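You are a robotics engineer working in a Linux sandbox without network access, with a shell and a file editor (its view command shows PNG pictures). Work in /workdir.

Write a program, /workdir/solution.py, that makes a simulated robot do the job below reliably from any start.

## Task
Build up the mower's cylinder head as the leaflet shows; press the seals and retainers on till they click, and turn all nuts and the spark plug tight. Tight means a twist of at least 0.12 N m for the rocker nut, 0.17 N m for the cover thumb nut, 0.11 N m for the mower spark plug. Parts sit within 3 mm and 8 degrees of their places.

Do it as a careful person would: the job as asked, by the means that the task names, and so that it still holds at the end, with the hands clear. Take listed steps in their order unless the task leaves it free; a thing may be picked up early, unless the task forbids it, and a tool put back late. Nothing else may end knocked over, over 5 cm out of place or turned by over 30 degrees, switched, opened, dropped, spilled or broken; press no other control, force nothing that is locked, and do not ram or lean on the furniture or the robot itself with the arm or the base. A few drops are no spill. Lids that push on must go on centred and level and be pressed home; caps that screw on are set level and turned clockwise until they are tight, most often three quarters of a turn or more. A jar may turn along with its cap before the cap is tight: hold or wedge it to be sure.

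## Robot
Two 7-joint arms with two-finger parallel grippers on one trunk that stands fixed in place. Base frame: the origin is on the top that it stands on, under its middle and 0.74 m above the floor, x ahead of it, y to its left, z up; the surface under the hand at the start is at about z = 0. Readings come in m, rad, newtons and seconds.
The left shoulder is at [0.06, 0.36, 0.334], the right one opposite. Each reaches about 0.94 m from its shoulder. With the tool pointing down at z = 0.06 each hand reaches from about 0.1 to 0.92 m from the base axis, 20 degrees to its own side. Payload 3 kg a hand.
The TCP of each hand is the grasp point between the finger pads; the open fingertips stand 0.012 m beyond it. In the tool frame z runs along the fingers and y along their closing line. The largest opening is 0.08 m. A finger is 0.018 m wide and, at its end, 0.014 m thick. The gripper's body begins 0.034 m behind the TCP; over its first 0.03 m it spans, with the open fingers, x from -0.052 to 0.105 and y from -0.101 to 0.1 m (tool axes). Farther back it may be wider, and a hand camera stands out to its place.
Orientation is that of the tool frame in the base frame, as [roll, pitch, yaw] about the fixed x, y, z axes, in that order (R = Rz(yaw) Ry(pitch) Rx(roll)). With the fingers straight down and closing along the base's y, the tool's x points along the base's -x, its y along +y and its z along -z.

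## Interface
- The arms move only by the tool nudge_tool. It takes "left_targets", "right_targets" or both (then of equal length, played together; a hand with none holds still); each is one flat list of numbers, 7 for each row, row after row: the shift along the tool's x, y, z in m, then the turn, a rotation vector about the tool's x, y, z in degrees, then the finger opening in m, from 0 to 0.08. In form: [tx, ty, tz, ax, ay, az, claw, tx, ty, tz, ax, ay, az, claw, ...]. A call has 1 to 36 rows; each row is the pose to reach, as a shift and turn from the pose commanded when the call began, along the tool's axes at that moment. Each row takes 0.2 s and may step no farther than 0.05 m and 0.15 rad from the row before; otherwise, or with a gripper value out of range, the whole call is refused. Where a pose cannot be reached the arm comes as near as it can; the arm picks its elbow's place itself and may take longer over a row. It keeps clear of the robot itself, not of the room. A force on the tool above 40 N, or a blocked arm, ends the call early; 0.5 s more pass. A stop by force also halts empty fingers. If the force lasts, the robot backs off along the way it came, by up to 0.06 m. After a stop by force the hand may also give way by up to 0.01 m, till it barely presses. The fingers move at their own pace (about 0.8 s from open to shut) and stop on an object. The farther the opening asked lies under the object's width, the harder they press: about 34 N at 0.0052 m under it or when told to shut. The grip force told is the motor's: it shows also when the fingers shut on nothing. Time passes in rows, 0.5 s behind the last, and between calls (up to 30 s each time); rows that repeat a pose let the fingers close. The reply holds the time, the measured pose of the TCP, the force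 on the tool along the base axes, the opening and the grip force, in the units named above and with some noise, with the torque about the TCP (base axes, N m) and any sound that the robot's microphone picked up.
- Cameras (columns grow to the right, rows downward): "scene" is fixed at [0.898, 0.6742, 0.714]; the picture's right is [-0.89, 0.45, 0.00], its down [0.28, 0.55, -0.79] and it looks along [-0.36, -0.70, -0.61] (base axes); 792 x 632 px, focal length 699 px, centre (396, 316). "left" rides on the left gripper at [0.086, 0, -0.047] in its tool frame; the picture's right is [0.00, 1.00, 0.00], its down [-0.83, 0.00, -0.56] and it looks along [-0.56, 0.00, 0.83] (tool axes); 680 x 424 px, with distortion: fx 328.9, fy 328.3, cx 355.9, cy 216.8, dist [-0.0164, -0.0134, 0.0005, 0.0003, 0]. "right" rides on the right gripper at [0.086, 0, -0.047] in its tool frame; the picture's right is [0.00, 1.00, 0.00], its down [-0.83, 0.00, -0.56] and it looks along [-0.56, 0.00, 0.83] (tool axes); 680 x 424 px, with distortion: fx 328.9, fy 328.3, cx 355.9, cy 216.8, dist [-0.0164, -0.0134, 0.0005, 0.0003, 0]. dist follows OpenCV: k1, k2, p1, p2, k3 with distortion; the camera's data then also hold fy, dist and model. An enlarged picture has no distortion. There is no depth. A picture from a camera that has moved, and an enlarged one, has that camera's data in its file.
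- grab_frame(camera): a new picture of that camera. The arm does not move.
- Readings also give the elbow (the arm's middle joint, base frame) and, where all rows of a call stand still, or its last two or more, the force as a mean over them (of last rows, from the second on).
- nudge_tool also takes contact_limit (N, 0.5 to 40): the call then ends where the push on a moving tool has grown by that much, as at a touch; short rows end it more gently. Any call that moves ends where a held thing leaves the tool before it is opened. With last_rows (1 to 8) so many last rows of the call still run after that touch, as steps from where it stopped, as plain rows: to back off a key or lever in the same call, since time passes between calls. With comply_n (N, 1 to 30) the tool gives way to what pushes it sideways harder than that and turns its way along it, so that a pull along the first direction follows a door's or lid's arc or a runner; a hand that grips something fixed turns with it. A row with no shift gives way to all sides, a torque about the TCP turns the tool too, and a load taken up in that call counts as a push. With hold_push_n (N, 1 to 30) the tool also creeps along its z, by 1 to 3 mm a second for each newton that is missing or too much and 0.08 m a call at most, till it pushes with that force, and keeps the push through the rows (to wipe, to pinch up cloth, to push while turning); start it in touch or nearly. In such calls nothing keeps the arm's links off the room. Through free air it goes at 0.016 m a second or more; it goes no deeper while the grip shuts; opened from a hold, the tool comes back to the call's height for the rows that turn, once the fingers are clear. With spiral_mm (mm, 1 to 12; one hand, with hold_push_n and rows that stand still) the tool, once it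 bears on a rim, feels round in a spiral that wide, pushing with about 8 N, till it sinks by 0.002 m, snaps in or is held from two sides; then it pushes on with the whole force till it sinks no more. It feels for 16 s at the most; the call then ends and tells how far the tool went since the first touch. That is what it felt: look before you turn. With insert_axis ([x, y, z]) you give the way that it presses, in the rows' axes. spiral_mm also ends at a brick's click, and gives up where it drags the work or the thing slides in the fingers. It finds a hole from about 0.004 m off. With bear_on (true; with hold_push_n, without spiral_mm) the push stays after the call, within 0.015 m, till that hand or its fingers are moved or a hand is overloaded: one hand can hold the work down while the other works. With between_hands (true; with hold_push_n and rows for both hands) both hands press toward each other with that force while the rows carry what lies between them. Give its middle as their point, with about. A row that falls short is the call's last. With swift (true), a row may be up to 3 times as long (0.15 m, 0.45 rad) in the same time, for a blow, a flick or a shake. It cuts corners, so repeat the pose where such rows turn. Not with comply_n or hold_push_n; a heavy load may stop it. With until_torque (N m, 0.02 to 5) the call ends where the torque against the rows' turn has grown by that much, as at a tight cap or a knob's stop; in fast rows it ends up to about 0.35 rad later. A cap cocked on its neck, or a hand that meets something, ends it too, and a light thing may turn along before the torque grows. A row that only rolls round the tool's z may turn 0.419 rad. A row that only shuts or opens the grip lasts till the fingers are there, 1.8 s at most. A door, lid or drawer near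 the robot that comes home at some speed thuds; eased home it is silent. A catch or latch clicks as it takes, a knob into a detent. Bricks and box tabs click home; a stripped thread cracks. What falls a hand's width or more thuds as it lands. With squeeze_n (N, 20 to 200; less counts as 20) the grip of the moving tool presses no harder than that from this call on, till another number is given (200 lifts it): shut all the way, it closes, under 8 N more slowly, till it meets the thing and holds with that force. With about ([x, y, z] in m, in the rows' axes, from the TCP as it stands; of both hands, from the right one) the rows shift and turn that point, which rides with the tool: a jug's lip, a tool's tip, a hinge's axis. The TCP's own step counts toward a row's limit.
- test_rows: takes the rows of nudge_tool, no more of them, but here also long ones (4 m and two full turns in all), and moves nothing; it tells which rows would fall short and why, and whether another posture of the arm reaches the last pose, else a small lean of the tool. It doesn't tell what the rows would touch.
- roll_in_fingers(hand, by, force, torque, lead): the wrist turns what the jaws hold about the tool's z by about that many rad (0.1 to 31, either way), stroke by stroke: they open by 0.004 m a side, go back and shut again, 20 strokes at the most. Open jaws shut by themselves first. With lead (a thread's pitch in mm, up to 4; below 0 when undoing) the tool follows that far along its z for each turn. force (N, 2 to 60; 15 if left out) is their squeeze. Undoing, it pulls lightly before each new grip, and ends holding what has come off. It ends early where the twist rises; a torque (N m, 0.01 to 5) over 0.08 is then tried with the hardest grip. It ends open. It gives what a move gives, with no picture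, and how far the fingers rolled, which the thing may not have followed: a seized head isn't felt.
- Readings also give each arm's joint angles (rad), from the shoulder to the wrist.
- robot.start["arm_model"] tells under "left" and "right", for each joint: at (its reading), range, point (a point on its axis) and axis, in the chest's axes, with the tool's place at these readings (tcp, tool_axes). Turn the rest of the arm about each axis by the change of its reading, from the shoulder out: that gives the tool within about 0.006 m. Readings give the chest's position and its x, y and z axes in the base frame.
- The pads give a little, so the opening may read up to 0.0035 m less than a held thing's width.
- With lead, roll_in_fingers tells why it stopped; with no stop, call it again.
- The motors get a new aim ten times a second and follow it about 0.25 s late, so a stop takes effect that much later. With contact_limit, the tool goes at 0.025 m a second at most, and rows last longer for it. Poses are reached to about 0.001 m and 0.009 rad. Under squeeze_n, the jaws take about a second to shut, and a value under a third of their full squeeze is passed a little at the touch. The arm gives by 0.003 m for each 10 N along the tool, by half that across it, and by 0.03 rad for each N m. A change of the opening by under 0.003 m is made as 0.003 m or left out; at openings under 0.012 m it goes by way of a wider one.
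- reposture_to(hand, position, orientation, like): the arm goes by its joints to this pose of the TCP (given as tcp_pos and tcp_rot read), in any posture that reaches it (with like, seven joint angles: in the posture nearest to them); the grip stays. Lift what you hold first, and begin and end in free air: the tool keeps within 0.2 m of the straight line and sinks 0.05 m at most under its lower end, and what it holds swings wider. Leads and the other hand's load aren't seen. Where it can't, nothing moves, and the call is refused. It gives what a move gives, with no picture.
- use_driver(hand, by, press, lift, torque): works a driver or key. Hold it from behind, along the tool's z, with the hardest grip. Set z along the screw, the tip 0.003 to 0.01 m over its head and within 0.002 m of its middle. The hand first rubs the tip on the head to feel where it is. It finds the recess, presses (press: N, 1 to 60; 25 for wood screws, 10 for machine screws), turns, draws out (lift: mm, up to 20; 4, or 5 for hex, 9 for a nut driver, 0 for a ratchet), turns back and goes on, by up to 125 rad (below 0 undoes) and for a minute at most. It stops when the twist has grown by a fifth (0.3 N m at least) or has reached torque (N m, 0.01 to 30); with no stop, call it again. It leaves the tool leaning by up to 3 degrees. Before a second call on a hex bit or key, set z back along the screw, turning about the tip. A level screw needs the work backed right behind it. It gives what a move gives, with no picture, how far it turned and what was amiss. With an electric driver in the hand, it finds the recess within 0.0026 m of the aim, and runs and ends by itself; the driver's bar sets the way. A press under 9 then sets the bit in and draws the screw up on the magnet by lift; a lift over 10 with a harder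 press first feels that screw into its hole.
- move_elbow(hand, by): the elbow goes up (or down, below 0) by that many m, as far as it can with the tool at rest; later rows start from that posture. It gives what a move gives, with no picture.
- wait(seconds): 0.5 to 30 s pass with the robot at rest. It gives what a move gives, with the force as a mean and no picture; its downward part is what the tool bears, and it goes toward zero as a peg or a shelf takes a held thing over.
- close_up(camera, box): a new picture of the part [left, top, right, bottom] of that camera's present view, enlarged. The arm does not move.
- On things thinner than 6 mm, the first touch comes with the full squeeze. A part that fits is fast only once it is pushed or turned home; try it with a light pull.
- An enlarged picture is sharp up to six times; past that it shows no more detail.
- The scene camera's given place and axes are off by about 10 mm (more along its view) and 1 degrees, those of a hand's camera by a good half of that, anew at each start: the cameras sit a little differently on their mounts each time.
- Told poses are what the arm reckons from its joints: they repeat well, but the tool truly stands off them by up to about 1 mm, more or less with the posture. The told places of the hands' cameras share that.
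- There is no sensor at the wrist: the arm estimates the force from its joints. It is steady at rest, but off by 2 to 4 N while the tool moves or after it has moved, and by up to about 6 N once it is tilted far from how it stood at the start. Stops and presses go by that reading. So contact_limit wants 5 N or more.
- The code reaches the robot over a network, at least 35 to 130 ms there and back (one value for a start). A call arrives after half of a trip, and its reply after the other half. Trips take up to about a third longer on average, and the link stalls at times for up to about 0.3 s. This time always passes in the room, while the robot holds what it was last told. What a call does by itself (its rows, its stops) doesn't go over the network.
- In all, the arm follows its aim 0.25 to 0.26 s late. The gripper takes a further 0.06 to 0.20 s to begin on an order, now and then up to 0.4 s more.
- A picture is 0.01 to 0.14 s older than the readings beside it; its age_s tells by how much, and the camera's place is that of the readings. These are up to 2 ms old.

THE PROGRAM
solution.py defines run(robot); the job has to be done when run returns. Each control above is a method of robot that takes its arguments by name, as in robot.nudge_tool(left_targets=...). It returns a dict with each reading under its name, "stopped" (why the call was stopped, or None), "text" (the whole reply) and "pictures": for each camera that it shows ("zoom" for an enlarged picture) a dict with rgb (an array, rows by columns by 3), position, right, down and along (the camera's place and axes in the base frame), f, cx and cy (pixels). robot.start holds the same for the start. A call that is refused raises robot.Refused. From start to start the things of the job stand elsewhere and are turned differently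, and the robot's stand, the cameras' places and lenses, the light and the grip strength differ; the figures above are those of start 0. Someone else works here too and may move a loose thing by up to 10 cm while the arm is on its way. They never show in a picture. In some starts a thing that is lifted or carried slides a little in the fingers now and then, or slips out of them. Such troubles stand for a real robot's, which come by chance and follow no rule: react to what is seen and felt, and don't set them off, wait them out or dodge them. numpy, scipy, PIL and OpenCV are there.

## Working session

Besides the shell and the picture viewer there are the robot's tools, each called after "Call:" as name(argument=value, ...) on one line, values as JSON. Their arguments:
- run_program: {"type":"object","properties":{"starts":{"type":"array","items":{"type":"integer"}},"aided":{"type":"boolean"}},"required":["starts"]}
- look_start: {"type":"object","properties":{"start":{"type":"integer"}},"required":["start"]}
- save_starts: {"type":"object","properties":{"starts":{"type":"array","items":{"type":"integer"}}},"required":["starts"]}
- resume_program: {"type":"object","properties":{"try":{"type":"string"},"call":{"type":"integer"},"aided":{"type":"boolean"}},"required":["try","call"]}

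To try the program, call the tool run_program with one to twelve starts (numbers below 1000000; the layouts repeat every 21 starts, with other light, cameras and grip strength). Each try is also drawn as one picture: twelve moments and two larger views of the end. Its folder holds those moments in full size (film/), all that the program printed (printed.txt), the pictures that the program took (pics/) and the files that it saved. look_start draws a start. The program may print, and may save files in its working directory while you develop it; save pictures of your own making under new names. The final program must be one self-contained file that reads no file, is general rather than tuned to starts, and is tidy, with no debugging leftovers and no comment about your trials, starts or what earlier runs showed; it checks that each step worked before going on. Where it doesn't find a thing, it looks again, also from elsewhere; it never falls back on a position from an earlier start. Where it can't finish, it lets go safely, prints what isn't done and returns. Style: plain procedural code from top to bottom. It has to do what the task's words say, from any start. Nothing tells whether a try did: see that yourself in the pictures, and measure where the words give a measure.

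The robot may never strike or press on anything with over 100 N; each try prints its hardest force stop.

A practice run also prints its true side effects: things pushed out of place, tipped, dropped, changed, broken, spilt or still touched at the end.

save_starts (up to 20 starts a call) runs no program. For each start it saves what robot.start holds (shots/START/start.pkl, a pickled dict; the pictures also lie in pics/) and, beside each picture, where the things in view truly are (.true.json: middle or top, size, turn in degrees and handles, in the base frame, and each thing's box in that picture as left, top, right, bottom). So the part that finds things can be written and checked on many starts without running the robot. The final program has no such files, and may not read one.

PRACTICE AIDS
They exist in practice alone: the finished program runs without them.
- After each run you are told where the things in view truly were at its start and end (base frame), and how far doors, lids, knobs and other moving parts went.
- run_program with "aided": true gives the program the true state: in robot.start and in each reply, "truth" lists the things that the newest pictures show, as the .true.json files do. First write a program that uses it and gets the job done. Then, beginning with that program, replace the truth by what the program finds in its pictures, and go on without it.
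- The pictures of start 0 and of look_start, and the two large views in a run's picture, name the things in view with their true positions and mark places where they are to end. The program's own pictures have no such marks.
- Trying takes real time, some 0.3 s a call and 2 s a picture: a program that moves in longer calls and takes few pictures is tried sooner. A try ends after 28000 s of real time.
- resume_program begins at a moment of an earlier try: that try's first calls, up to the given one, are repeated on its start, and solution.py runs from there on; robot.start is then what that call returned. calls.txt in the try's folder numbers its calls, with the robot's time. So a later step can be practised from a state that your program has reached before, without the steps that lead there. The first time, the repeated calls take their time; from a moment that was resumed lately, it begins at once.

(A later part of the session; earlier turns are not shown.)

```bash
cd /workdir; cat src/f_*.py; cat build.sh build.py devrun.py exprun.py exp2.py
```

```text
# ---------------------------------------------------------------- fitting parts

# In the leaflet's order: the part, the hand, its place on the head, and the tool's yaw there.
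STEPS = (
    [(kind, 'left', -30, 26 * s, 0) for kind in ('seal', 'spring', 'retainer') for s in BOTH]
    + [('plate', 'left', 12, 0, 0)]
    + [(kind, 'left', u, 26 * s, 0) for kind, u in (('pushrod', 24), ('rocker', 0), ('rocker nut', 0)) for s in BOTH]
    + [('gasket', 'right', 0, 0, 90), ('cover', 'right', 0, 0, 90), ('thumb nut', 'right', 0, -80, 90),
       ('thumb nut', 'left', 0, 80, -90), ('plug', 'left', 94, 0, 0)])

PRESSED = {'seal': 9, 'retainer': 12}  # the opening at which the fingertips bear on them

# Height of the TCP over the deck, the tool's tilt, the turn of one stroke, the turns that run the
# part down and draw it tight, and the twist wanted in N m.
THREADS = {
    'rocker nut': dict(height=72.5, tilt=0, sweep=270, turns=8.2, twist=0.12),
    'thumb nut': dict(height=46, tilt=0, sweep=70, turns=7.4, twist=0.17),
    'plug': dict(height=18, tilt=PLUG_TILT, sweep=84, turns=6.3, twist=0.11),
}


def seat_for(axis, kind, height):
    """The load's pose on its place at a height, turned so that the tool has the yaw meant for it."""
    grip_yaw = yaw_of(inv(state['load']['held']))
    if kind in ('gasket', 'cover'):
        grip_yaw = 90 if grip_yaw > 0 else -90
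    return axis @ pose(z=height, yaw=0 if kind in ('plate', 'rocker') else -grip_yaw)


def set_on(hand, kind, axis):
    """Carries the load to its place and lowers it as far as the hand gets it."""
    part = PARTS[kind]
    for _ in range(3):
        hover = seat_for(axis, kind, part['entry'] + 3)
        travel(hand, raised(hover, 10) @ inv(state['load']['held']), height=carrying_height(kind))
        state['offered'] = True
        look_in_hand()
        settle(hand, hover @ inv(state['load']['held']), 0.5)
        check_grip(hand, kind)
        note('hover', place_of(inv(hover) @ tcp(hand) @ state['load']['held']), place_of(state['load']['held']))  #dev
        if kind == 'gasket' or lower(seat_for(axis, kind, part['rest'])) or state['clicked']:
            return
        move(hand, raised(hover, 10) @ inv(state['load']['held']), step=10)
    raise Trouble('the %s does not go down onto its place' % kind)


def press(hand, kind, axis, height):
    """Pushes a seal or a retainer from a height down its stem with the fingertips until it clicks."""
    top = max(piece['top'] for piece in SHAPES[kind]) + TIP
    over = axis @ tool(z=height + top + 8)
    for _ in range(2):
        if state['clicked']:
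            return
        move(hand, over)
        jaws(hand, PRESSED[kind])
        settle(hand, over)
        feel(hand, axis @ tool(z=PARTS[kind]['seat'] + top - 2))
        for _ in range(30):
            stopped = play_rows(hand, [[0, 0, 1.6, 0, 0, 0, PRESSED[kind]]] * 2)['stopped']
            left = (inv(axis) @ tcp(hand))[2, 3] - top - PARTS[kind]['seat']
            firm = stopped or state[hand + '_ft_force'][2] > 34
            if state['clicked'] or firm or left < -5:
                break
        note('pressed', state['clicked'], left, state[hand + '_ft_force'])  #dev
        move(hand, raised(over, 12), step=10)
    if not state['clicked'] and not (firm and abs(left) < 2):
        raise Trouble('the %s did not click' % kind)


def turned_about(axis, frame, angle):
    """A pose turned clockwise about an upright axis."""
    return axis @ pose(yaw=-angle) @ inv(axis) @ frame


def start_thread(hand, kind, axis):
    """Turns a nut or the plug in the hand until a light pull shows that its thread has taken."""
    for _ in range(3):
        start = tcp(hand)
        follow(hand, [turned_about(axis, start, angle) for angle in range(7, 36, 7)])
        turned = tcp(hand)
        follow(hand, [raised(turned, 4)] * 3)
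        rise = tcp(hand)[2, 3] - turned[2, 3]
        note('pull', rise, state[hand + '_ft_force'])  #dev
        check_grip(hand, kind)
        if rise < 2.2:
            play_rows(hand, [[*(-4 * tcp(hand)[2, :3]), 0, 0, 0, 0]])
            return
        settle(hand, raised(start, 5))
        if not lower(seat_for(axis, kind, PARTS[kind]['rest'])):
            break
    raise Trouble('the thread of the %s does not take' % kind)


def stroke_start(hand, kind, axis, sweep):
    """Where a stroke begins. The long ones on the rocker nuts use most of the wrist's range."""
    middle = axis @ tool(z=THREADS[kind]['height'], tilt=THREADS[kind]['tilt'])
    return turned_about(axis, middle, wrist_roll(hand, middle) * (kind == 'rocker nut') - sweep / 2)


def turning_rows(tilt, sweep, step, opening):
    """Rows that turn a tilted tool clockwise about the vertical."""
    down = np.array([-np.sin(np.radians(tilt)), 0, np.cos(np.radians(tilt))])
    return [[0, 0, 0, *(down * angle), opening] for angle in np.linspace(0, sweep, int(np.ceil(sweep / step)) + 1)]


def run_down(hand, kind, axis, turns):
    """Grips, turns, lets go and turns back, for so many turns. On a tight part the full grip slips."""
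    tilt, sweep = THREADS[kind]['tilt'], THREADS[kind]['sweep']
    step, opening = 8.4 if tilt else 24, PARTS[kind]['width'] + 8
    stroke = turning_rows(tilt, sweep, step, 0) + turning_rows(tilt, sweep, step, opening)[::-1]
    left, stops = int(np.ceil(turns * 360 / sweep)), 0
    while left > 0 and stops < 6:
        if state['opening'][hand] == 0:
            jaws(hand, opening)
        settle(hand, stroke_start(hand, kind, axis, sweep), 1.2)
        count = min(36 // len(stroke), left) if left > 8 else 1
        if play_rows(hand, stroke * count)['stopped']:
            stops += 1
            jaws(hand, opening)
        else:
            left -= count
        note('stroke', left, state['robot'].spin(kind, axis))  #dev


def resists(hand, kind, axis):
    """Whether a slow stroke on a nut meets the twist that is wanted."""
    thread = THREADS[kind]
    settle(hand, stroke_start(hand, kind, axis, 60), 1.2)
    jaws(hand, 0)
    check_grip(hand, kind)
    stopped = play_rows(hand, turning_rows(0, 60, 10, 0)[1:], until_torque=thread['twist'])['stopped']
    jaws(hand, PARTS[kind]['width'] + 8)
    note('resists', bool(stopped), state['robot'].spin(kind, axis))  #dev
    return bool(stopped)


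def flats_resist(hand, axis):
    """Turns the plug by its hexagon. Once it is tight, its corners pry the jaws apart."""
    start = axis @ tool(z=-8, yaw=30, tilt=40)
    jaws(hand, 36)
    settle(hand, raised(start, max(0, tcp(hand)[2, 3] - start[2, 3])), 1.2)
    feel(hand, start, 8)
    settle(hand, start, 1.2)
    play_rows(hand, [[0] * 7] * 2, squeeze_n=26)
    widths = [width(hand)]
    while len(widths) < 11 and widths[-1] < min(widths) + 1.3:
        play(hand, [turned_about(axis, start, 7 * len(widths))])
        widths.append(width(hand))
    play_rows(hand, [[0, 0, 0, 0, 0, 0, 36]], squeeze_n=200)
    note('flats', widths, state['robot'].spin('plug', axis))  #dev
    if not 19 < min(widths) < 24:
        raise Trouble('the hexagon of the plug is not between the fingers')
    return widths[-1] >= min(widths) + 1.3


def screw(hand, kind, axis):
    start_thread(hand, kind, axis)
    release(8)
    run_down(hand, kind, axis, THREADS[kind]['turns'])
    if not any(flats_resist(hand, axis) if kind == 'plug' else resists(hand, kind, axis) for _ in range(8)):
        raise Trouble('the %s does not come tight' % kind)
    if kind != 'plug':
        run_down(hand, kind, axis, 0.5)


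def painted(shot, kind, frame):
    """How much of a part's upper rim has its colour in a picture. Steel and black parts always pass."""
    if kind not in LOOKS or LOOKS[kind][0] == 'neutral':
        return 1.0
    face = SHAPES[kind][0]
    pixels = project(shot, apply(frame, at_height(face['points'] - 2 * face['normals'], face['top'])))
    return cv2.remap(coloured(shot, LOOKS[kind][0]), pixels[None].astype(np.float32), None, cv2.INTER_LINEAR).mean()


def in_place(frame, seat):
    error = inv(seat) @ frame
    return norm(error[:2, 3]) < 2.5 and abs(error[2, 3]) < 3.6 and angle_between(frame, seat) < 5


def locate(hand, kind, seat):
    """Looks for a part on or over its seat, from other sides too if need be. Gives its pose or None."""
    part, others = PARTS[kind], fixtures(hand)
    lifts = np.arange(0, part['entry'] - part['seat'] + 5, 7)
    spread = (0.7, 0.7, 3, 2, 2, 8 if kind == 'plug' else 3 * (kind in TURNED))
    target = place_of(seat) * [1, 1, 0] + [0, 0, DECK + 30]
    best, least = None, 0.5
    for turn in (0, 55, -55):
        if turn or norm(place_of(tcp(hand)) - target) > 150:
            travel(hand, aim(hand, target, 270 if kind in ('gasket', 'cover') else 220, turn, 15), 40, 250)
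        else:
            move(hand, raised(tcp(hand), 55))
        shot = picture(hand, np.vstack([around(kind, seat, 12), around(kind, raised(seat, lifts[-1]), 0)]))
        for lift in lifts:
            frame, match = max((fit([shot], kind, raised(seat, lift) @ pose(yaw=yaw), spread, 4, others=others)
                                for yaw in ((0, 15, 30, 45) if kind == 'plug' else (0,))), key=lambda entry: entry[1])
            colour = painted(shot, kind, frame)
            if lift == 0 or match > 0.5: seen('seated', shot, kind, frame, match, others, seat, [*turn_of(inv(seat) @ frame), colour])  #dev
            if match > 0.5 and colour > 0.15 and in_place(frame, seat):
                return frame
            if match > least and colour > 0.15:
                best, least = frame, match
    return best


def free_hand(hand):
    """Puts down what a hand still holds, or else opens it, and lifts it clear."""
    if state['load'] and state['load']['hand'] == hand:
        if gripping(hand, state['load']['kind']):
            try:
                put_down(hand)
            except Trouble as trouble:
                print('Could not put it down properly:', trouble)
                feel(hand, raised(tcp(hand), -tcp(hand)[2, 3]))
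        state['load'] = None
    if tcp(hand)[2, 3] < 230 or state['opening'][hand] == 0:
        jaws(hand, min(80, width(hand) + 10))
        move(hand, raised(tcp(hand), max(0, 230 - tcp(hand)[2, 3])))


def bring(hand, kind, axis, found):
    """Gets a part onto its place and makes it fast. found is its pose if it is on the head already."""
    if found is not None and kind in PRESSED:
        travel(hand, axis @ tool(z=90), height=carrying_height(kind))
        press(hand, kind, axis, (inv(axis) @ found)[2, 3] + 2)
        return
    if found is not None and kind in THREADS:
        goal = axis @ tool(z=max((inv(axis) @ found)[2, 3] + PARTS[kind]['grip'], THREADS[kind]['height']),
                           tilt=THREADS[kind]['tilt'])
        travel(hand, raised(goal, 40), PARTS[kind]['width'] + 8, carrying_height(kind))
        close_on(hand, kind, goal)
        state['load'] = dict(kind=kind, hand=hand, origin=dict(kind=kind),
                             held=inv(goal) @ raised(axis, (inv(axis) @ found)[2, 3]))
        lower(seat_for(axis, kind, PARTS[kind]['rest']))
    elif found is not None:
        thing = dict(kind=kind, pose=found)
        plan = plan_grip(hand, thing)
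        if not plan:
            raise Trouble('the %s sits askew and cannot be taken again' % kind)
        take(hand, thing, *plan)
        set_on(hand, kind, axis)
    else:
        fetch(hand, kind)
        set_on(hand, kind, axis)
    if kind in THREADS:
        screw(hand, kind, axis)
        return
    release(13 if kind in ('gasket', 'cover') else 8.5)
    if kind in PRESSED:
        press(hand, kind, axis, PARTS[kind]['rest'])


def fit_part(kind, hand, u, v, yaw):
    """One step of the leaflet, tried again as long as there is hope."""
    axis = state['head'][hand] @ pose(u, v, 0, yaw)
    seat = state['head'][hand] @ pose(u, v, PARTS[kind]['seat'])
    state.update(clicked=False, offered=False)
    found, fast = None, False
    for _ in range(8):
        try:
            bring(hand, kind, axis, found)
            fast = True
        except Trouble as trouble:
            print('%s: %s' % (kind, trouble))
            note('TROUBLE', trouble, state['robot'].truth(kind, True))  #dev
            act('grab_frame', camera='scene')  #dev
            note('  truth', state['robot'].truth(kind, True))  #dev
            fast = state['clicked'] or kind not in PRESSED and kind not in THREADS
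            for either in HANDS:
                free_hand(either)
        if state['offered']:
            use(hand)
            found = locate(hand, kind, seat)
            state['offered'] = found is not None
            if found is not None and fast and in_place(found, seat):
                note('DONE', kind, state['robot'].truth(kind))  #dev
                state['fitted'].append((kind, inv(state['head'][hand]) @ seat))
                return
            note('DOUBT', kind, found is not None, state['robot'].truth(kind))  #dev
    raise Trouble('the %s could not be fitted' % kind)


def run(robot):
    begin(robot)
    try:
        state['wanted'] = {step[0] for step in STEPS}
        survey()
        for index, step in enumerate(STEPS):
            state['wanted'] = {later[0] for later in STEPS[index:]}
            note('STEP', *step)  #dev
            fit_part(*step)
    except Trouble as trouble:
        print('Stopped: %s.' % trouble)
    for hand in HANDS:
        try:
            free_hand(hand)
            park(hand)
        except Trouble as trouble:
            print('The %s hand is not parked: %s.' % (hand, trouble))
    missing = [step[0] for step in STEPS[len(state['fitted']):]]
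    print('Not done: %s.' % ', '.join(missing) if missing else 'The cylinder head is built up.')
#!/bin/sh
cd /workdir; python3 build.py; cp devrun.py solution.py; python3 -m pyflakes final.py 2>/dev/null; python3 -c "import prog, final"
import glob,re,shutil
text='\n\n\n'.join(open(f).read().strip('\n') for f in sorted(glob.glob('src/[a-z]_*.py')))+'\n'
open('prog.py','w').write(text)
open('final.py','w').write(''.join(l for l in text.splitlines(True) if '#dev' not in l))
import sys; sys.path.insert(0,'/workdir')
import harness, shutil
def run(robot):
    shutil.copy('/workdir/prog.py','prog.py'); P=harness.load('prog.py'); robot=harness.Logged(robot); harness.attach(P,robot); P.run(robot)
import sys; sys.path.insert(0,'/workdir')
import harness, shutil
def run(robot):
    shutil.copy('/workdir/prog.py','prog.py'); shutil.copy('/workdir/EXP.py','exp.py'); P=harness.load('prog.py'); robot=harness.Logged(robot); harness.attach(P,robot); harness.load('exp.py').go(P,robot)
"""drops parts on their way to the head and takes pictures of where they end"""
import numpy as np,os,re,harness
from numpy.linalg import inv,norm
def go(P,robot):
    S=P.state; rng=np.random.default_rng(int(re.findall(r'start(\d+)',os.getcwd()+' start0')[0]))
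    P.begin(robot); S['wanted']={s[0] for s in P.STEPS}; P.survey()
    for kind,hand,u,v,yaw in P.STEPS:
        P.note('STEP',kind,hand,u,v,yaw)
        try:
            P.fetch(hand,kind)
            axis=S['head'][hand]@P.pose(u,v,0,yaw); goal=P.raised(P.seat_for(axis,kind,P.PARTS[kind]['entry']+3),10)@inv(S['load']['held'])
            h=P.carrying_height(kind); a=P.tcp(hand); w=[a,P.raised(a,max(0,h-a[2,3])),P.raised(goal,max(0,h-goal[2,3]))]
            poses=P.line(hand,w[0],w[1])+P.line(hand,w[1],w[2])
            k=int(rng.integers(1,max(2,int(len(poses)*(.5 if kind in('cover','gasket') else .8))+1)))
            poses=poses[:k+4][:36]; o=[0 if i<k else P.PARTS[kind]['width']+12 for i in range(len(poses))]
            P.play(hand,poses,o); S['load']=None; at=poses[min(k,len(poses)-1)][:3,3]
            P.act('wait',seconds=2); P.move(hand,P.raised(P.tcp(hand),60))
            P.look_down(hand,*at[:2],440); shot=P.picture(hand); P.seen('wide',shot,kind,P.pose(*at),0,[],P.pose(*at))
            T=[t for t in robot.last['truth'] if harness.NAMES[kind] in t['name']]
            P.note('dropped',at,[([round(c*1000) for c in t['centre']],t['yaw'],t['tilt'],[round(c*1000) for c in t['foot_top_z']]) for t in T])
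            T=[t for t in T if not any(o['kind']==kind and norm(o['pose'][:2,3]-np.array(t['centre'][:2])*1000)<6 for o in S['things']+S.setdefault('gone',[]))]
            if not T: continue
            t=min(T,key=lambda t:norm(np.array(t['centre'][:2])*1000-at[:2])); c=np.array(t['centre'])*1000; S['gone'].append(dict(kind=kind,pose=P.pose(*c)))
            if t['tilt']<3 and c[2]<50: continue
            P.look_down(hand,*c[:2],330); shot=P.picture(hand); P.seen('near',shot,kind,P.pose(*c),0,[],P.pose(*c),t)
            r=max(t['size'])*500+14
            shot=P.picture(hand,c+np.array([[r,r,0],[-r,-r,0],[r,-r,0],[-r,r,0]])); P.seen('zoom',shot,kind,P.pose(*c),0,[],P.pose(*c))
        except P.Trouble as e:
            P.note('TROUBLE',e); S['load']=None; P.jaws(hand,80); P.move(hand,P.raised(P.tcp(hand),max(0,250-P.tcp(hand)[2,3])))
    for hand in P.HANDS:
        for sh in P.overview(hand): P.seen('final',sh,'head',S['head'][hand],0,[],S['head'][hand])
```

```bash
cd /workdir; ./build.sh; cp final.py solution.py; cat harness.py; cat mock.py; nproc; free -g
```

```text
"""Development only: wraps the robot so that replies are logged, and replays such logs."""
import pickle, time, cv2, numpy as np, importlib.util, sys, os, traceback
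def load(path='/workdir/prog.py'):
    spec=importlib.util.spec_from_file_location('prog',path); m=importlib.util.module_from_spec(spec); spec.loader.exec_module(m); return m
def pack(r):
    r=dict(r)
    if r.get('pictures'):
        r['pictures']={k:dict(p,rgb=cv2.imencode('.png',np.ascontiguousarray(p['rgb']))[1]) for k,p in r['pictures'].items()}
    return r
def unpack(r):
    r=dict(r)
    if r.get('pictures'): r['pictures']={k:dict(p,rgb=cv2.imdecode(p['rgb'],1)) for k,p in r['pictures'].items()}
    return r
class Logged:
    def __init__(s,robot):
        s._r=robot; s.start=robot.start; s.Refused=robot.Refused; s._f=open('replies.pkl','wb'); s.n=0; s.clock=0; s.last=robot.start
        pickle.dump(('start',{},pack(robot.start)),s._f)
    def __getattr__(s,name):
        def f(**kw):
            try: r=getattr(s._r,name)(**kw)
            except s.Refused as e:
                pickle.dump((name,kw,{'refused':str(e)}),s._f); s._f.flush(); raise
            s.n+=1; s.clock=r.get('clock',s.clock); s.last=r
            pickle.dump((name,kw,pack(r)),s._f); s._f.flush(); return r
        return f
def records(d):
    f=open(os.path.join(d,'replies.pkl'),'rb')
    while True:
        try: yield pickle.load(f)
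        except EOFError: return
class End(BaseException): pass
class Replay:
    class Refused(Exception): pass
    def __init__(s,d):
        s._it=records(d); s.start=unpack(next(s._it)[2]); s.n=0; s.clock=0; s.last=s.start
    def __getattr__(s,name):
        def f(**kw):
            try: n,k,r=next(s._it)
            except StopIteration: raise End('log ends')
            if n!=name: raise End(f'diverged at call {s.n+1}: log has {n}, program asks {name}')
            if 'refused' in r: raise s.Refused(r['refused'])
            s.n+=1; s.clock=r.get('clock',s.clock); s.last=unpack(r); return s.last
        return f
def overlay(P,shot,kind,frame,others=(),text='',k=1):
    im=cv2.resize(np.ascontiguousarray(shot['rgb'][:,:,::-1]),None,fx=k,fy=k,interpolation=cv2.INTER_CUBIC) if k!=1 else np.ascontiguousarray(shot['rgb'][:,:,::-1])
    pts,al,w=P.outline(shot,kind,frame,others)
    if len(pts):
        px,n=P.drawn(shot,frame,pts,al); off,tr=P.nearest_edges(shot,px,n,2.5)
        for a,o,t in zip(px,off,tr): cv2.circle(im,tuple(int(round(q)) for q in (a+.5)*k-.5),2,(0,255,0) if t>0 and abs(o)<2 else (0,0,255),-1)
    cv2.putText(im,text,(4,22),0,0.75,(0,255,255),2)
    return im
def mont(ims,cols,path,sc=1):
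    ims=[cv2.resize(i,None,fx=sc,fy=sc,interpolation=cv2.INTER_AREA) for i in ims]
    h=max(i.shape[0] for i in ims); w=max(i.shape[1] for i in ims)
    M=np.zeros((-(-len(ims)//cols)*h,cols*w,3),np.uint8)
    for k,i in enumerate(ims): M[k//cols*h:k//cols*h+i.shape[0],k%cols*w:k%cols*w+i.shape[1]]=i
    cv2.imwrite(path,M)
NAMES={'seal':'stem seal','spring':'valve spring','retainer':'spring retainer','plate':'guide plate','rocker':'rocker arm','rocker nut':'rocker nut','pushrod':'pushrod','gasket':'cork gasket','cover':'rocker cover','thumb nut':'cover thumb nut','plug':'spark plug'}
def _truth(s,kind,every=False):
    return [([round(c*1000) for c in t['centre']],t['yaw'],t['tilt'],[round(c*1000) for c in t['foot_top_z']]) for t in s.last.get('truth') or [] if NAMES[kind] in t['name'] and (every or t['centre'][2]>.06)]
Logged.truth=_truth; Replay.truth=_truth
def _spin(s,kind,axis):
    T=[t for t in s.truth(kind) if np.hypot(*(np.array(t[0][:2])-axis[:2,3]))<6]
    return f'{T[0][1]:.0f}/{T[0][3][0]}' if T else '-'
Logged.spin=_spin; Replay.spin=_spin
def fmt(x):
    if isinstance(x,np.ndarray): return '['+' '.join(f'{v:.1f}' for v in x.ravel())+']'
    if isinstance(x,(float,np.floating)): return f'{x:.2f}'
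    if isinstance(x,list) and x and isinstance(x[0],(float,np.floating)): return '['+' '.join(f'{v:.2f}' for v in x)+']'
    return str(x)
def attach(P,robot,log='log.txt',fits='fits.pkl'):
    f=open(log,'w'); g=open(fits,'wb'); t0=time.time()
    def note(*a): f.write(f'{robot.n:4d} {robot.clock:6.0f} {time.time()-t0:5.0f} '+' '.join(fmt(x) for x in a)+'\n'); f.flush()
    def seen(tag,shot,kind,frame,match,others,guess,extra=''):
        note(tag,kind,match,frame[:3,3]-guess[:3,3],extra)
        pickle.dump(dict(tag=tag,kind=kind,frame=frame,match=match,guess=guess,others=[dict(kind=o['kind'],pose=o['pose']) for o in others],mount=dict(P.state['mount']),head=dict(P.state['head']),tint=dict(P.state['table_tint']),shot={k:v for k,v in shot.items() if k in('hand','wide','opening','tool','call','f','fy','cx','cy','dist')}),g); g.flush()
    P.note=note; P.seen=seen
def fits(P,d):
    """the logged fits of a run, with their pictures"""
    F=[]; g=open(os.path.join(d,'fits.pkl'),'rb')
    while True:
        try: F.append(pickle.load(g))
        except EOFError: break
    want={f['shot']['call'] for f in F}; pics={}; n=0
    for name,kw,r in records(d):
        if name=='start' or 'refused' in r: continue
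        n+=1
        if n in want: pics[n]=list(r['pictures'].values())[0]['rgb']
    for f in F: f['png']=pics[f['shot']['call']]; f['dir']=d
    return F
def shot_of(P,f):
    s=dict(f['shot']); s['rgb']=cv2.imdecode(f['png'],1); s['smooth']=cv2.GaussianBlur(s['rgb'].astype(np.float32),(0,0),1.); P.state['mount']=dict(f['mount']); P.state['head']=f['head']; P.state['table_tint']=f.get('tint',{}); return s
"""dry run without vision: kinematic mock, truth layouts"""
import harness,pickle,json,glob,sys,numpy as np,time,traceback
from numpy.linalg import inv,norm
from scipy.spatial.transform import Rotation as Rot
def layout(P,s):
    T={}
    for f in glob.glob(f'shots/{s}/pics/*.true.json'):
        for t in json.load(open(f))['things']: T[(t['name'],*t['centre'][:2])]=t
    return list(T.values())
class Mock:
    class Refused(Exception): pass
    def __init__(s,P,start): s.P=P; s.start=start; s.n=0; s.clock=0; s.T={h:P.pose(*np.multiply(start[h+'_tcp_pos'],1000),*np.degrees(start[h+'_tcp_rot'])[::-1]) for h in P.HANDS}; s.w={h:80 for h in P.HANDS}; s.kind=None; s.low=[]
    def truth(s,*a): return ''
    spin=truth
    def reply(s,**k):
        r=dict(stopped=None,heard='snap' if s.kind in('seal','retainer') and round(s.asked*1000) in (9,12) else None); r.update(k)
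        for h in s.T: r.update({h+'_tcp_pos':s.T[h][:3,3]/1000,h+'_tcp_rot':Rot.from_matrix(s.T[h][:3,:3]).as_euler('xyz'),h+'_gripper_width':s.w[h]/1000,h+'_ft_force':[0,0,0],h+'_moment':[0,0,.2*(s.asked==0)],h+'_grasp_force':0})
        return r
    asked=1
    def wait(s,seconds): s.clock+=seconds; return s.reply()
    def nudge_tool(s,**k):
        P=s.P; s.n+=1; stop=None
        for h in P.HANDS:
            if h+'_targets' not in k: continue
            R=np.reshape(k[h+'_targets'],(-1,7)); assert len(R)<=36,len(R); T0=s.T[h]; last=np.eye(4); s.clock+=.6+.2*len(R)
            for r in R:
                M=P.small([*r[:3]*1000,*r[3:6]]); d=inv(last)@M; a=P.turn_of(d); last=M
                assert norm(d[:3,3])<=50 and norm(a)<=(24.006 if norm(a[:2])<1e-6 else 8.59),(d[:3,3],a); assert 0<=r[6]<=.08
                s.T[h]=T0@M; s.asked=r[6]; s.w[h]=r[6]*1000 or P.PARTS[s.kind]['width']
                if abs(P.wrist_roll(h,s.T[h]))>166: s.low.append(('roll',s.kind,round(P.wrist_roll(h,s.T[h]))))
                if P.stretch(h,s.T[h])>703 or P.stretch(h,s.T[h])<222: s.low.append(('stretch',s.kind,round(P.stretch(h,s.T[h]))))
                if h in P.state['head'] and s.T[h][2,3]<300:
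                    O=[o for o in P.obstacles(h) if not(o['kind']==s.kind and norm(o['pose'][:2,3]-s.T[h][:2,3])<70) and o['kind']!='board']
                    g=P.clearance(P.apply(s.T[h],np.vstack([P.skin(P.fingers(s.w[h]),8),P.PALM[::3]])),O) if s.check else 9
                    if g<.5: s.low.append(('hit',s.kind,tuple((s.T[h][:3,3]/10).round()*10)))
            if 'until_torque' in k: stop='torque'
            if len(R)==3 and abs(np.linalg.norm(R[0][:3])-.004)<1e-6: s.T[h]=T0
            if s.kind=='plug' and s.T[h][2,3]<82 and s.asked==0 and s.T[h][0,3]>500: s.w[h]=20.5+s.n%3
        return s.reply(stopped=stop)
def go(s,verbose=False,check=False):
    P=harness.load(); S=P.state; start=pickle.load(open(f'shots/{s}/start.pkl','rb')); m=Mock(P,start); m.check=check; ev=[]
    P.note=lambda *a: (print(m.n,round(m.clock),*[harness.fmt(x) for x in a]) if verbose else None, ev.append(a) if a[0] in('make room','put down','TROUBLE') else 0, setattr(m,'kind',a[1]) if a[0] in('make room','plan') else 0); P.seen=lambda *a:0
    K={v:k for k,v in harness.NAMES.items()}; L=layout(P,s)
    def survey():
        g=[t for t in L if t['name']=='cork gasket'][0]; hy=HEADY[s]
        for h in P.HANDS: S['head'][h]=P.pose(415,hy,85)
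        S['fixed'].append(dict(kind='leaflet',pose=P.pose(290,-50,0,0,63)))
        for t in L:
            k=K.get(t['name']); c=np.array(t['centre'])*1000
            if k in P.LOOKS:
                f=P.pose(c[0],c[1],P.LOOKS[k][1],t['yaw']-(0 if k=='rocker' else 90)); th=dict(kind=k,pose=f,sure=.9); S['things']+=[th]+P.belongings(th)
        R=sorted([np.array(t['centre'])*1000 for t in L if t['name']=='pushrod'],key=lambda c:c[1]); d=(R[1]-R[0])/norm(R[1]-R[0]); c=R[0]+49.5*d
        th=dict(kind='rack',pose=P.pose(c[0],c[1],0,np.degrees(np.arctan2(-d[0],d[1]))),sure=.9); S['things']+=[th]+P.belongings(th)
        S['things'].append(dict(kind='thumb nut',pose=P.pose(600,hy-110,0),sure=.9))
    P.survey=survey; P.scan=lambda s:0; P.picture=lambda h,p=None:dict(tool=P.tcp(h),hand=h); P.fit=lambda shots,kind,g,*a,**k:(g,.9); P.in_view=lambda *a:True; P.painted=lambda *a:1; P.raise_elbow=lambda h:0
    m.grab_frame=lambda camera:m.reply()
    t=time.process_time(); P.run(m); print(s,'calls',m.n,'clock',round(m.clock),'cpu',round(time.process_time()-t),[[harness.fmt(x) for x in e] for e in ev],sorted(set(m.low))[:12])
HEADY={}
for s in range(20):
    L=layout(None,s); HEADY[s]=140 if s==15 else 40 if s in (1,2,3,5,7) else -60
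if __name__=='__main__':
    for s in sys.argv[2:]:
        try: go(int(s),'v' in sys.argv[1],'c' in sys.argv[1])
        except Exception: traceback.print_exc()
2
               total        used        free      shared  buff/cache   available
Mem:               3           0           3           0           0           3
Swap:              0           0           0
```

Call:
run_program(starts=[10,11,12,13], aided=false)

```text
start 10: the program ran to its end; ended at 470 s after 296 calls; force stops 5, the hardest at 40 N; side effects: none; picture: runs/025_start10/film.png
truly, at the start (base frame, m): valve spring middle [0.583, 0.216, 0.015], turned 97.0 degrees; pushrod middle [0.277, 0.328, 0.055], turned 86.0 degrees; rocker arm middle [0.632, 0.337, 0.01], turned 76.0 degrees; valve spring middle [0.6, 0.165, 0.015], turned 124.0 degrees; pushrod middle [0.28, 0.37, 0.055], turned 86.0 degrees; rocker arm middle [0.569, 0.424, 0.01], turned 117.0 degrees; guide plate middle [0.612, 0.02, 0.01], turned 59.0 degrees; cork gasket middle [0.411, -0.295, 0.018], turned 83.0 degrees; rocker cover middle [0.574, -0.328, 0.049], turned 80.0 degrees; stem seal middle [0.643, 0.139, 0.006], turned 93.0 degrees; spring retainer middle [0.424, 0.26, 0.005], turned 116.0 degrees; rocker nut middle [0.504, 0.348, 0.008], turned 94.0 degrees; cover thumb nut middle [0.656, -0.082, 0.016], turned 115.0 degrees; stem seal middle [0.648, 0.293, 0.006], turned 88.0 degrees; spring retainer middle [0.418, 0.176, 0.005], turned 67.0 degrees; rocker nut middle [0.486, 0.414, 0.008], turned 72.0 degrees
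truly, at the end (base frame, m): valve spring middle [0.583, 0.216, 0.015], turned 97.0 degrees; pushrod middle [0.277, 0.328, 0.055], turned 86.0 degrees; rocker arm middle [0.632, 0.337, 0.01], turned 76.0 degrees; valve spring middle [0.58, 0.09, 0.015], turned 32.0 degrees; pushrod middle [0.28, 0.37, 0.055], turned 86.0 degrees; rocker arm middle [0.569, 0.424, 0.01], turned 117.0 degrees; guide plate middle [0.612, 0.02, 0.01], turned 59.0 degrees; cork gasket middle [0.411, -0.295, 0.018], turned 83.0 degrees; rocker cover middle [0.574, -0.328, 0.049], turned 80.0 degrees; stem seal middle [0.385, 0.066, 0.097], turned 163.0 degrees; spring retainer middle [0.424, 0.26, 0.005], turned 116.0 degrees; rocker nut middle [0.504, 0.348, 0.008], turned 94.0 degrees; cover thumb nut middle [0.656, -0.082, 0.016], turned 115.0 degrees; stem seal middle [0.404, -0.005, 0.091], turned -112.0 degrees; spring retainer middle [0.418, 0.176, 0.005], turned 67.0 degrees; rocker nut middle [0.486, 0.414, 0.008], turned 72.0 degrees
seal: the left arm did not get to its place
seal: the seal is no longer where it was
seal: the seal is not in the hand
seal: the seal is no longer where it was
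seal: the seal is no longer where it was
seal: the seal is no longer where it was
seal: the seal does not go down onto its place
Could not put it down properly: there is no free place for the seal
seal: no seal is to be found
seal: no seal is to be found
Stopped: the seal could not be fitted.
Not done: seal, spring, spring, retainer, retainer, plate, pushrod, pushrod, rocker, rocker, rocker nut, rocker nut, gasket, cover, thumb nut, thumb nut, plug.

start 11: the program ran to its end; ended at 1186 s after 601 calls; force stops 0; side effects: none; picture: runs/025_start11/film.png
truly, at the start (base frame, m): valve spring middle [0.548, 0.114, 0.015], turned 84.0 degrees; pushrod middle [0.368, 0.232, 0.055], turned 106.0 degrees; rocker arm middle [0.549, 0.239, 0.01], turned 101.0 degrees; valve spring middle [0.434, 0.229, 0.015], turned 106.0 degrees; pushrod middle [0.357, 0.272, 0.055], turned 106.0 degrees; rocker arm middle [0.477, 0.346, 0.01], turned 65.0 degrees; guide plate middle [0.608, -0.005, 0.01], turned 78.0 degrees; cork gasket middle [0.36, -0.378, 0.018], turned 116.0 degrees; rocker cover middle [0.583, -0.391, 0.049], turned 68.0 degrees; stem seal middle [0.539, 0.196, 0.006], turned 115.0 degrees; spring retainer middle [0.379, 0.141, 0.005], turned 108.0 degrees; rocker nut middle [0.581, 0.174, 0.008], turned 76.0 degrees; cover thumb nut middle [0.589, -0.159, 0.016], turned 74.0 degrees; stem seal middle [0.491, 0.162, 0.006], turned 121.0 degrees; spring retainer middle [0.493, 0.079, 0.005], turned 62.0 degrees; rocker nut middle [0.543, 0.286, 0.008], turned 76.0 degrees
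truly, at the end (base frame, m): cork gasket middle [0.415, -0.06, 0.087], turned 90.0 degrees; rocker cover middle [0.415, -0.059, 0.137], turned 90.0 degrees; cover thumb nut middle [0.415, -0.14, 0.109], turned 53.0 degrees; cover thumb nut middle [0.415, 0.02, 0.109], turned 144.0 degrees; mower spark plug middle [0.509, -0.06, 0.084], turned -170.0 degrees; ribbed board middle [0.36, -0.378, 0.008], turned 116.0 degrees; drilled block middle [0.353, 0.28, 0.018], turned 106.0 degrees
The cylinder head is built up.

start 12: the program ran to its end; ended at 1240 s after 624 calls; force stops 0; side effects: none; picture: runs/025_start12/film.png
truly, at the start (base frame, m): valve spring middle [0.556, 0.05, 0.015], turned 67.0 degrees; pushrod middle [0.318, 0.258, 0.055], turned 57.0 degrees; rocker arm middle [0.633, 0.243, 0.01], turned 87.0 degrees; valve spring middle [0.441, 0.167, 0.015], turned 66.0 degrees; pushrod middle [0.341, 0.293, 0.055], turned 57.0 degrees; rocker arm middle [0.541, 0.354, 0.01], turned 76.0 degrees; guide plate middle [0.627, -0.045, 0.01], turned 79.0 degrees; cork gasket middle [0.402, -0.364, 0.018], turned 96.0 degrees; rocker cover middle [0.573, -0.371, 0.049], turned 79.0 degrees; stem seal middle [0.573, 0.103, 0.006], turned 56.0 degrees; spring retainer middle [0.393, 0.094, 0.005], turned 86.0 degrees; rocker nut middle [0.552, 0.169, 0.008], turned 93.0 degrees; cover thumb nut middle [0.568, -0.128, 0.016], turned 101.0 degrees; stem seal middle [0.662, 0.148, 0.006], turned 115.0 degrees; spring retainer middle [0.505, 0.125, 0.005], turned 96.0 degrees; rocker nut middle [0.501, 0.253, 0.008], turned 88.0 degrees
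truly, at the end (base frame, m): cork gasket middle [0.415, -0.061, 0.087], turned 90.0 degrees; rocker cover middle [0.415, -0.059, 0.137], turned 90.0 degrees; cover thumb nut middle [0.415, 0.02, 0.109], turned 69.0 degrees; cover thumb nut middle [0.415, -0.14, 0.109], turned 43.0 degrees; mower spark plug middle [0.509, -0.06, 0.084], turned 130.0 degrees; ribbed board middle [0.402, -0.364, 0.008], turned 96.0 degrees; drilled block middle [0.346, 0.301, 0.018], turned 56.0 degrees
cover: the cover is no longer where it was
The cylinder head is built up.

start 13: the program ran to its end; ended at 1218 s after 738 calls; force stops 0; side effects: none; picture: runs/025_start13/film.png
truly, at the start (base frame, m): valve spring middle [0.462, 0.095, 0.015], turned 94.0 degrees; pushrod middle [0.355, 0.265, 0.055], turned 63.0 degrees; rocker arm middle [0.563, 0.223, 0.01], turned 63.0 degrees; valve spring middle [0.564, 0.149, 0.015], turned 115.0 degrees; pushrod middle [0.374, 0.302, 0.055], turned 63.0 degrees; rocker arm middle [0.593, 0.326, 0.01], turned 106.0 degrees; guide plate middle [0.643, -0.024, 0.01], turned 98.0 degrees; cork gasket middle [0.381, -0.334, 0.018], turned 93.0 degrees; rocker cover middle [0.587, -0.418, 0.049], turned 84.0 degrees; stem seal middle [0.537, 0.027, 0.006], turned 79.0 degrees; spring retainer middle [0.53, 0.072, 0.005], turned 95.0 degrees; rocker nut middle [0.474, 0.252, 0.008], turned 72.0 degrees; cover thumb nut middle [0.592, -0.132, 0.016], turned 66.0 degrees; stem seal middle [0.569, 0.092, 0.006], turned 70.0 degrees; spring retainer middle [0.496, 0.163, 0.005], turned 96.0 degrees; rocker nut middle [0.508, 0.292, 0.008], turned 87.0 degrees
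truly, at the end (base frame, m): cork gasket middle [0.415, -0.06, 0.087], turned 90.0 degrees; rocker cover middle [0.415, -0.059, 0.137], turned 90.0 degrees; cover thumb nut middle [0.415, 0.02, 0.109], turned 54.0 degrees; cover thumb nut middle [0.415, -0.14, 0.109], turned 79.0 degrees; mower spark plug middle [0.397, 0.349, 0.06], turned 63.0 degrees; drilled block middle [0.377, 0.31, 0.018], turned 63.0 degrees; ribbed board middle [0.381, -0.334, 0.008], turned 93.0 degrees
seal: the seal is no longer where it was
plug: no plug is to be found
plug: no plug is to be found
plug: no plug is to be found
plug: no plug is to be found
plug: no plug is to be found
plug: no plug is to be found
plug: no plug is to be found
plug: no plug is to be found
Stopped: the plug could not be fitted.
Not done: plug.
```

View /workdir/runs/025_start10/film.png

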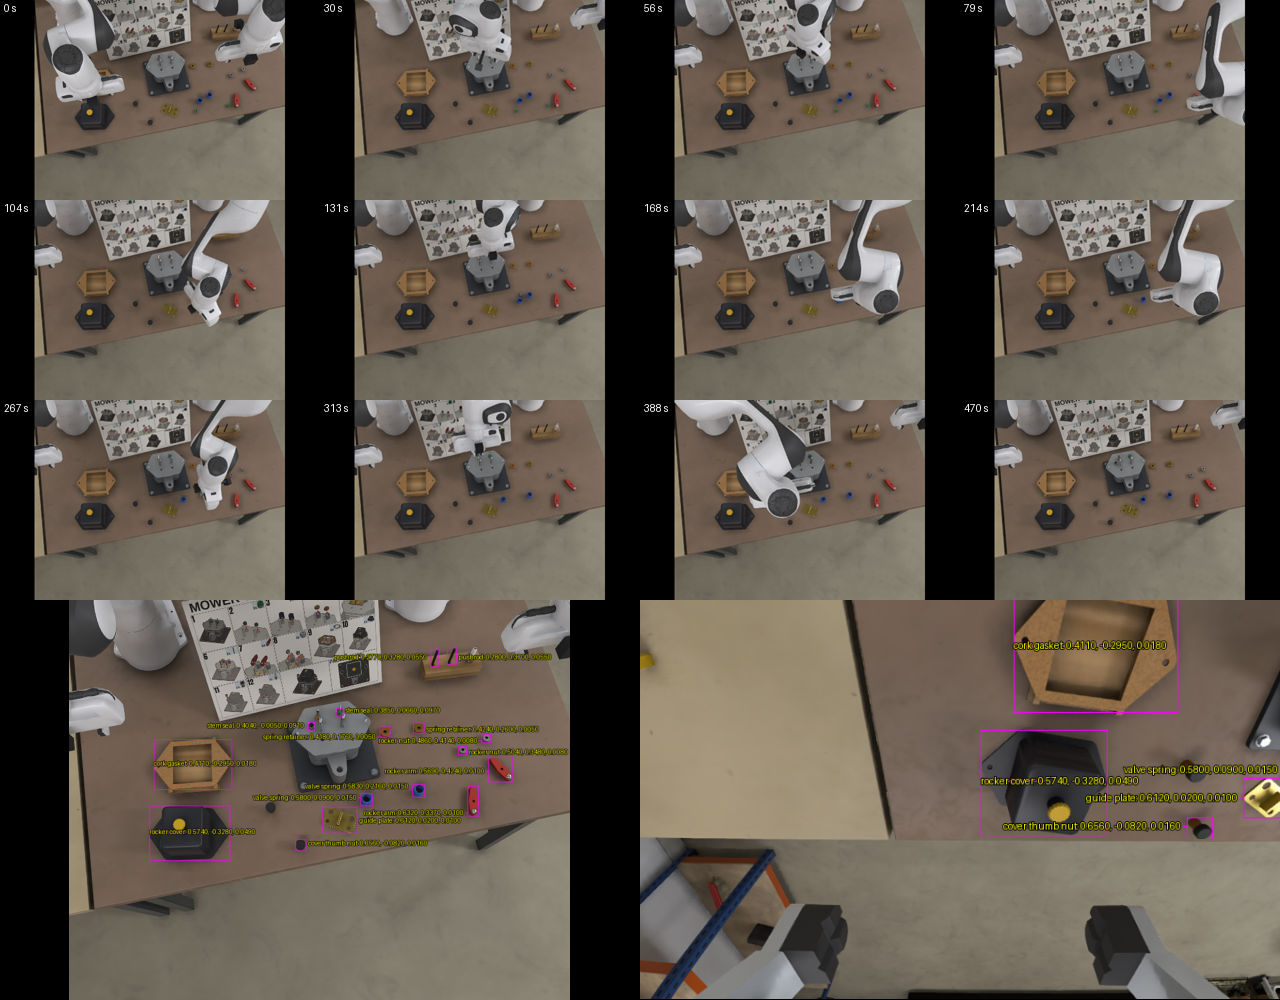

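```bash
cd /workdir; ls runs/025_start10 runs/025_start10/pics | head -150; head -c 6000 runs/025_start10/calls.txt
```

```text
runs/025_start10:
calls.txt
film
film.png
pics
printed.txt
solution.py

runs/025_start10/pics:
000_left.json
000_left.png
000_right.json
000_right.png
000_scene.json
000_scene.png
003_left.json
003_left.png
008_zoom.json
008_zoom.png
012_zoom.json
012_zoom.png
015_zoom.json
015_zoom.png
019_zoom.json
019_zoom.png
022_zoom.json
022_zoom.png
026_zoom.json
026_zoom.png
029_right.json
029_right.png
031_right.json
031_right.png
036_zoom.json
036_zoom.png
039_zoom.json
039_zoom.png
043_zoom.json
043_zoom.png
047_zoom.json
047_zoom.png
050_zoom.json
050_zoom.png
054_zoom.json
054_zoom.png
057_left.json
057_left.png
059_left.json
059_left.png
062_left.json
062_left.png
063_zoom.json
063_zoom.png
066_zoom.json
066_zoom.png
073_zoom.json
073_zoom.png
079_left.json
079_left.png
080_zoom.json
080_zoom.png
083_zoom.json
083_zoom.png
091_zoom.json
091_zoom.png
093_zoom.json
093_zoom.png
113_zoom.json
113_zoom.png
115_left.json
115_left.png
116_zoom.json
116_zoom.png
119_zoom.json
119_zoom.png
124_left.json
124_left.png
127_right.json
127_right.png
129_right.json
129_right.png
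133_left.json
133_left.png
135_left.json
135_left.png
138_left.json
138_left.png
139_zoom.json
139_zoom.png
141_left.json
141_left.png
142_zoom.json
142_zoom.png
144_zoom.json
144_zoom.png
151_zoom.json
151_zoom.png
158_left.json
158_left.png
159_zoom.json
159_zoom.png
162_zoom.json
162_zoom.png
173_left.json
173_left.png
174_zoom.json
174_zoom.png
176_zoom.json
176_zoom.png
181_left.json
181_left.png
184_right.json
184_right.png
186_right.json
186_right.png
189_left.json
189_left.png
192_left.json
192_left.png
195_right.json
195_right.png
197_right.json
197_right.png
201_left.json
201_left.png
203_left.json
203_left.png
205_left.json
205_left.png
206_zoom.json
206_zoom.png
209_zoom.json
209_zoom.png
213_left.json
213_left.png
214_zoom.json
214_zoom.png
216_zoom.json
216_zoom.png
221_left.json
221_left.png
222_zoom.json
222_zoom.png
224_zoom.json
224_zoom.png
229_zoom.json
229_zoom.png
232_zoom.json
232_zoom.png
241_zoom.json
1 2.0 s nudge_tool
2 4.1 s nudge_tool
3 4.2 s grab_frame
4 7.1 s nudge_tool
5 10.1 s nudge_tool
6 11.2 s wait
7 11.2 s close_up
8 13.4 s nudge_tool
9 14.4 s wait
10 14.5 s close_up
11 17.1 s nudge_tool
12 18.1 s wait
13 18.2 s close_up
14 22.0 s nudge_tool
15 23.0 s wait
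16 23.1 s close_up
17 25.9 s nudge_tool
18 26.9 s wait
19 27.0 s close_up
20 29.7 s nudge_tool
21 30.8 s wait
22 30.9 s close_up
23 37.0 s nudge_tool
24 37.0 s grab_frame
25 38.6 s nudge_tool
26 38.7 s grab_frame
27 40.9 s nudge_tool
28 43.6 s nudge_tool
29 44.6 s wait
30 44.7 s close_up
31 46.7 s nudge_tool
32 47.7 s wait
33 47.8 s close_up
34 50.4 s nudge_tool
35 51.4 s wait
36 51.5 s close_up
37 55.2 s nudge_tool
38 56.3 s wait
39 56.4 s close_up
40 59.1 s nudge_tool
41 60.2 s wait
42 60.2 s close_up
43 63.0 s nudge_tool
44 64.1 s wait
45 64.2 s close_up
46 70.3 s nudge_tool
47 70.3 s grab_frame
48 72.6 s nudge_tool
49 72.8 s grab_frame
50 79.2 s nudge_tool
51 79.3 s grab_frame
52 80.7 s close_up
53 85.0 s nudge_tool
54 85.0 s close_up
55 86.0 s nudge_tool
56 87.7 s nudge_tool
57 89.4 s nudge_tool
58 90.6 s nudge_tool
59 91.7 s nudge_tool
60 91.8 s close_up
61 94.7 s nudge_tool
62 95.6 s nudge_tool
63 96.4 s nudge_tool
64 98.5 s nudge_tool
65 98.6 s grab_frame
66 99.7 s close_up
67 103.9 s nudge_tool
68 104.0 s close_up
69 104.9 s nudge_tool
70 106.6 s nudge_tool
71 107.6 s nudge_tool
72 108.6 s nudge_tool
73 109.7 s nudge_tool
74 110.9 s nudge_tool
75 110.9 s close_up
76 114.6 s nudge_tool
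77 114.7 s close_up
78 115.8 s nudge_tool
79 116.8 s nudge_tool
80 118.1 s nudge_tool
81 119.0 s nudge_tool
82 123.6 s nudge_tool
83 124.7 s nudge_tool
84 125.5 s nudge_tool
85 126.4 s nudge_tool
86 127.8 s nudge_tool
87 128.8 s nudge_tool
88 129.8 s nudge_tool
89 130.7 s nudge_tool
90 131.7 s nudge_tool
91 132.6 s nudge_tool
92 133.8 s nudge_tool
93 134.7 s nudge_tool
94 134.8 s close_up
95 137.5 s nudge_tool
96 137.5 s grab_frame
97 138.5 s close_up
98 143.0 s nudge_tool
99 143.0 s close_up
100 144.1 s nudge_tool
101 145.4 s nudge_tool
102 149.0 s nudge_tool
103 149.1 s grab_frame
104 152.4 s nudge_tool
105 153.9 s nudge_tool
106 154.0 s grab_frame
107 155.6 s nudge_tool
108 155.6 s grab_frame
109 157.8 s nudge_tool
110 159.3 s nudge_tool
111 159.4 s grab_frame
112 161.0 s nudge_tool
113 161.1 s grab_frame
114 167.9 s nudge_tool
115 167.9 s grab_frame
116 168.9 s close_up
117 170.3 s nudge_tool
118 170.4 s grab_frame
119 171.5 s close_up
120 175.3 s nudge_tool
121 175.3 s close_up
122 176.2 s nudge_tool
123 178.0 s nudge_tool
124 178.9 s nudge_tool
125 179.9 s nudge_tool
126 181.1 s nudge_tool
127 181.1 s close_up
128 186.2 s nudge_tool
129 187.5 s nudge_tool
130 188.4 s nudge_tool
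131 189.4 s nudge_tool
132 195.6 s nudge_tool
133 195.7 s grab_frame
134 196.7 s close_up
135 201.1 s nudge_tool
136 201.2 s close_up
137 202.1 s nudge_tool
138 204.2 s nudge_tool
139 204.9 s nudge_tool
140 205.9 s nudge_tool
141 206.8 s nudge_tool
142 207.7 s nudge_tool
143 208.5 s nudge_tool
144 210.0 s nudge_tool
145 213.8 s nudge_tool
146 213.9 s grab_frame
147 214.8 s close_up
148 219.3 s nudge_tool
149 219.3 s close_up
150 220.4 s nudge_tool
151 221.9 s nudge_tool
152 225.5 s nudge_tool
153 225.5 s grab_frame
154 229.0 s nudge_tool
155 230.5 s nudge_tool
156 230.6 s grab_frame
157 232.2 s nudge_tool
158 232.2 s grab_frame
159 234.5 s nudge_tool
160 236.1 s nudge_tool
161 236.2 s grab_frame
162 237.7 s nudge_tool
163 237.8 s grab_frame
164 244.6 s nudge_tool
165 246.7 s nudge_tool
166 246.8 s grab_frame
167 248.2 s nudge_tool
168 248.2 s grab_frame
169 250.9 s nudge_tool
170 252.9 s nudge_tool
171 252.9 s grab_frame
172 254.3 s nudge_tool
173 254.4 s grab_frame
174 261.2 s nudge_tool
175 261.3 s grab_frame
176 262.3 s close_up
177 267.0 s nudge_tool
178 267.1 s close_up
179 268.1 s nudge_tool
180 269.5 s nudge_tool
181 273.3 s nudge_tool
182 273.3 s grab_frame
183 274.4 s close_up
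184 279.1 s nudge_tool
185 279.1 s close_up
186 280.2 s nudge_tool
187 281.5 s nudge_tool
188 285.3 s nudge_tool
189 285.4 s grab_frame
190 286.4 s close_up
191 291.1 s nudge_tool
192 291.1 s close_up
193 292.2 s nudge_tool
194 294.0 s nudge_tool
195 295.1 s nudge_tool
196 296.3 s nudge_tool
197 296.4 s close_up
198 301.0 s nudge_tool
199 301.1 s close_up
200 302.5 s nudge_tool
201 303.5 s nudge_tool
202 304.5 s nudge_tool
203 305.4 s nudge_tool
204 310.2 s nudge_tool
205 311.5 s nudge_tool
206 312.9 s nudge_tool
207 312.9 s close_up
208 314.2 s nudge_tool
209 315.1 s nudge_tool
210 316.1 s nudge_tool
211 317.2 s nudge_tool
212 324.8 s nudge_tool
213 325.7 s nudge_tool
214 330.6 s nudge_tool
215 332.0 s nudge_tool
216 333.4 s nudge_tool
217 333.4 s close_up
218 334.5 s nudge_tool
219 335.5 s nudge_tool
220 336.9 s nudge_tool
221 337.9 s nudge_tool
222 342.3 s nudge_tool
223 343.2 s nudge_tool
224 346.9 s nudge_tool
225 347.8 s nudge_tool
226 349.0 s nudge_tool
227 355.0 s nudge_tool
228 355.9 s nudge_tool
229 357.1 s nudge_tool
230 358.0 s nudge_tool
231 358.1 s close_up
232 361.5 s nudge_tool
233 361.6 s close_up
234 365.4 s nudge_tool
235 365.4 s close_up
236 368.8 s nudge_tool
237 370.4 s nudge_tool
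238 370.4 s grab_frame
239 372.0 s nudge_tool
240 372.1 s grab_frame
241 374.2 s nudge_tool
242 376.0 s nudge_tool
243 376.0 s grab_frame
244 377.7 s nudge_tool
245 377.8 s grab_frame
246 384.8 s nudge_tool
247 387.0 s nudge_tool
248 387.1 s grab_frame
249 388.4 s nudge_tool
250 388.5 s grab_frame
251 391.1 s nudge_tool
252 393.1 s nudge_tool
253 393.1 s grab_frame
254 394.5 s nudge_tool
255 394.6 s grab_frame
256 402.6 s nudge_tool
257 404.2 s nudge_tool
258 404.2 s grab_frame
259 405.8 s nudge_tool
260 405.9 s grab_frame
261 407.6 s nudge_tool
262 409.2 s nudge_tool
263 409.3 s grab_frame
264 410.9 s nudge_tool
265 410.9 s grab_frame
266 418.3 s nudge_tool
267 419.9 s nudge_tool
268 419.9 s grab_frame
269 422.3 s nudge_tool
270 422.3 s grab_frame
271 425.2 s nudge_tool
272 426.8 s nudge_tool
273 426.9 s grab_frame
274 428.4 s nudge_tool
275 428.5 s grab_frame
276 435.5 s
```

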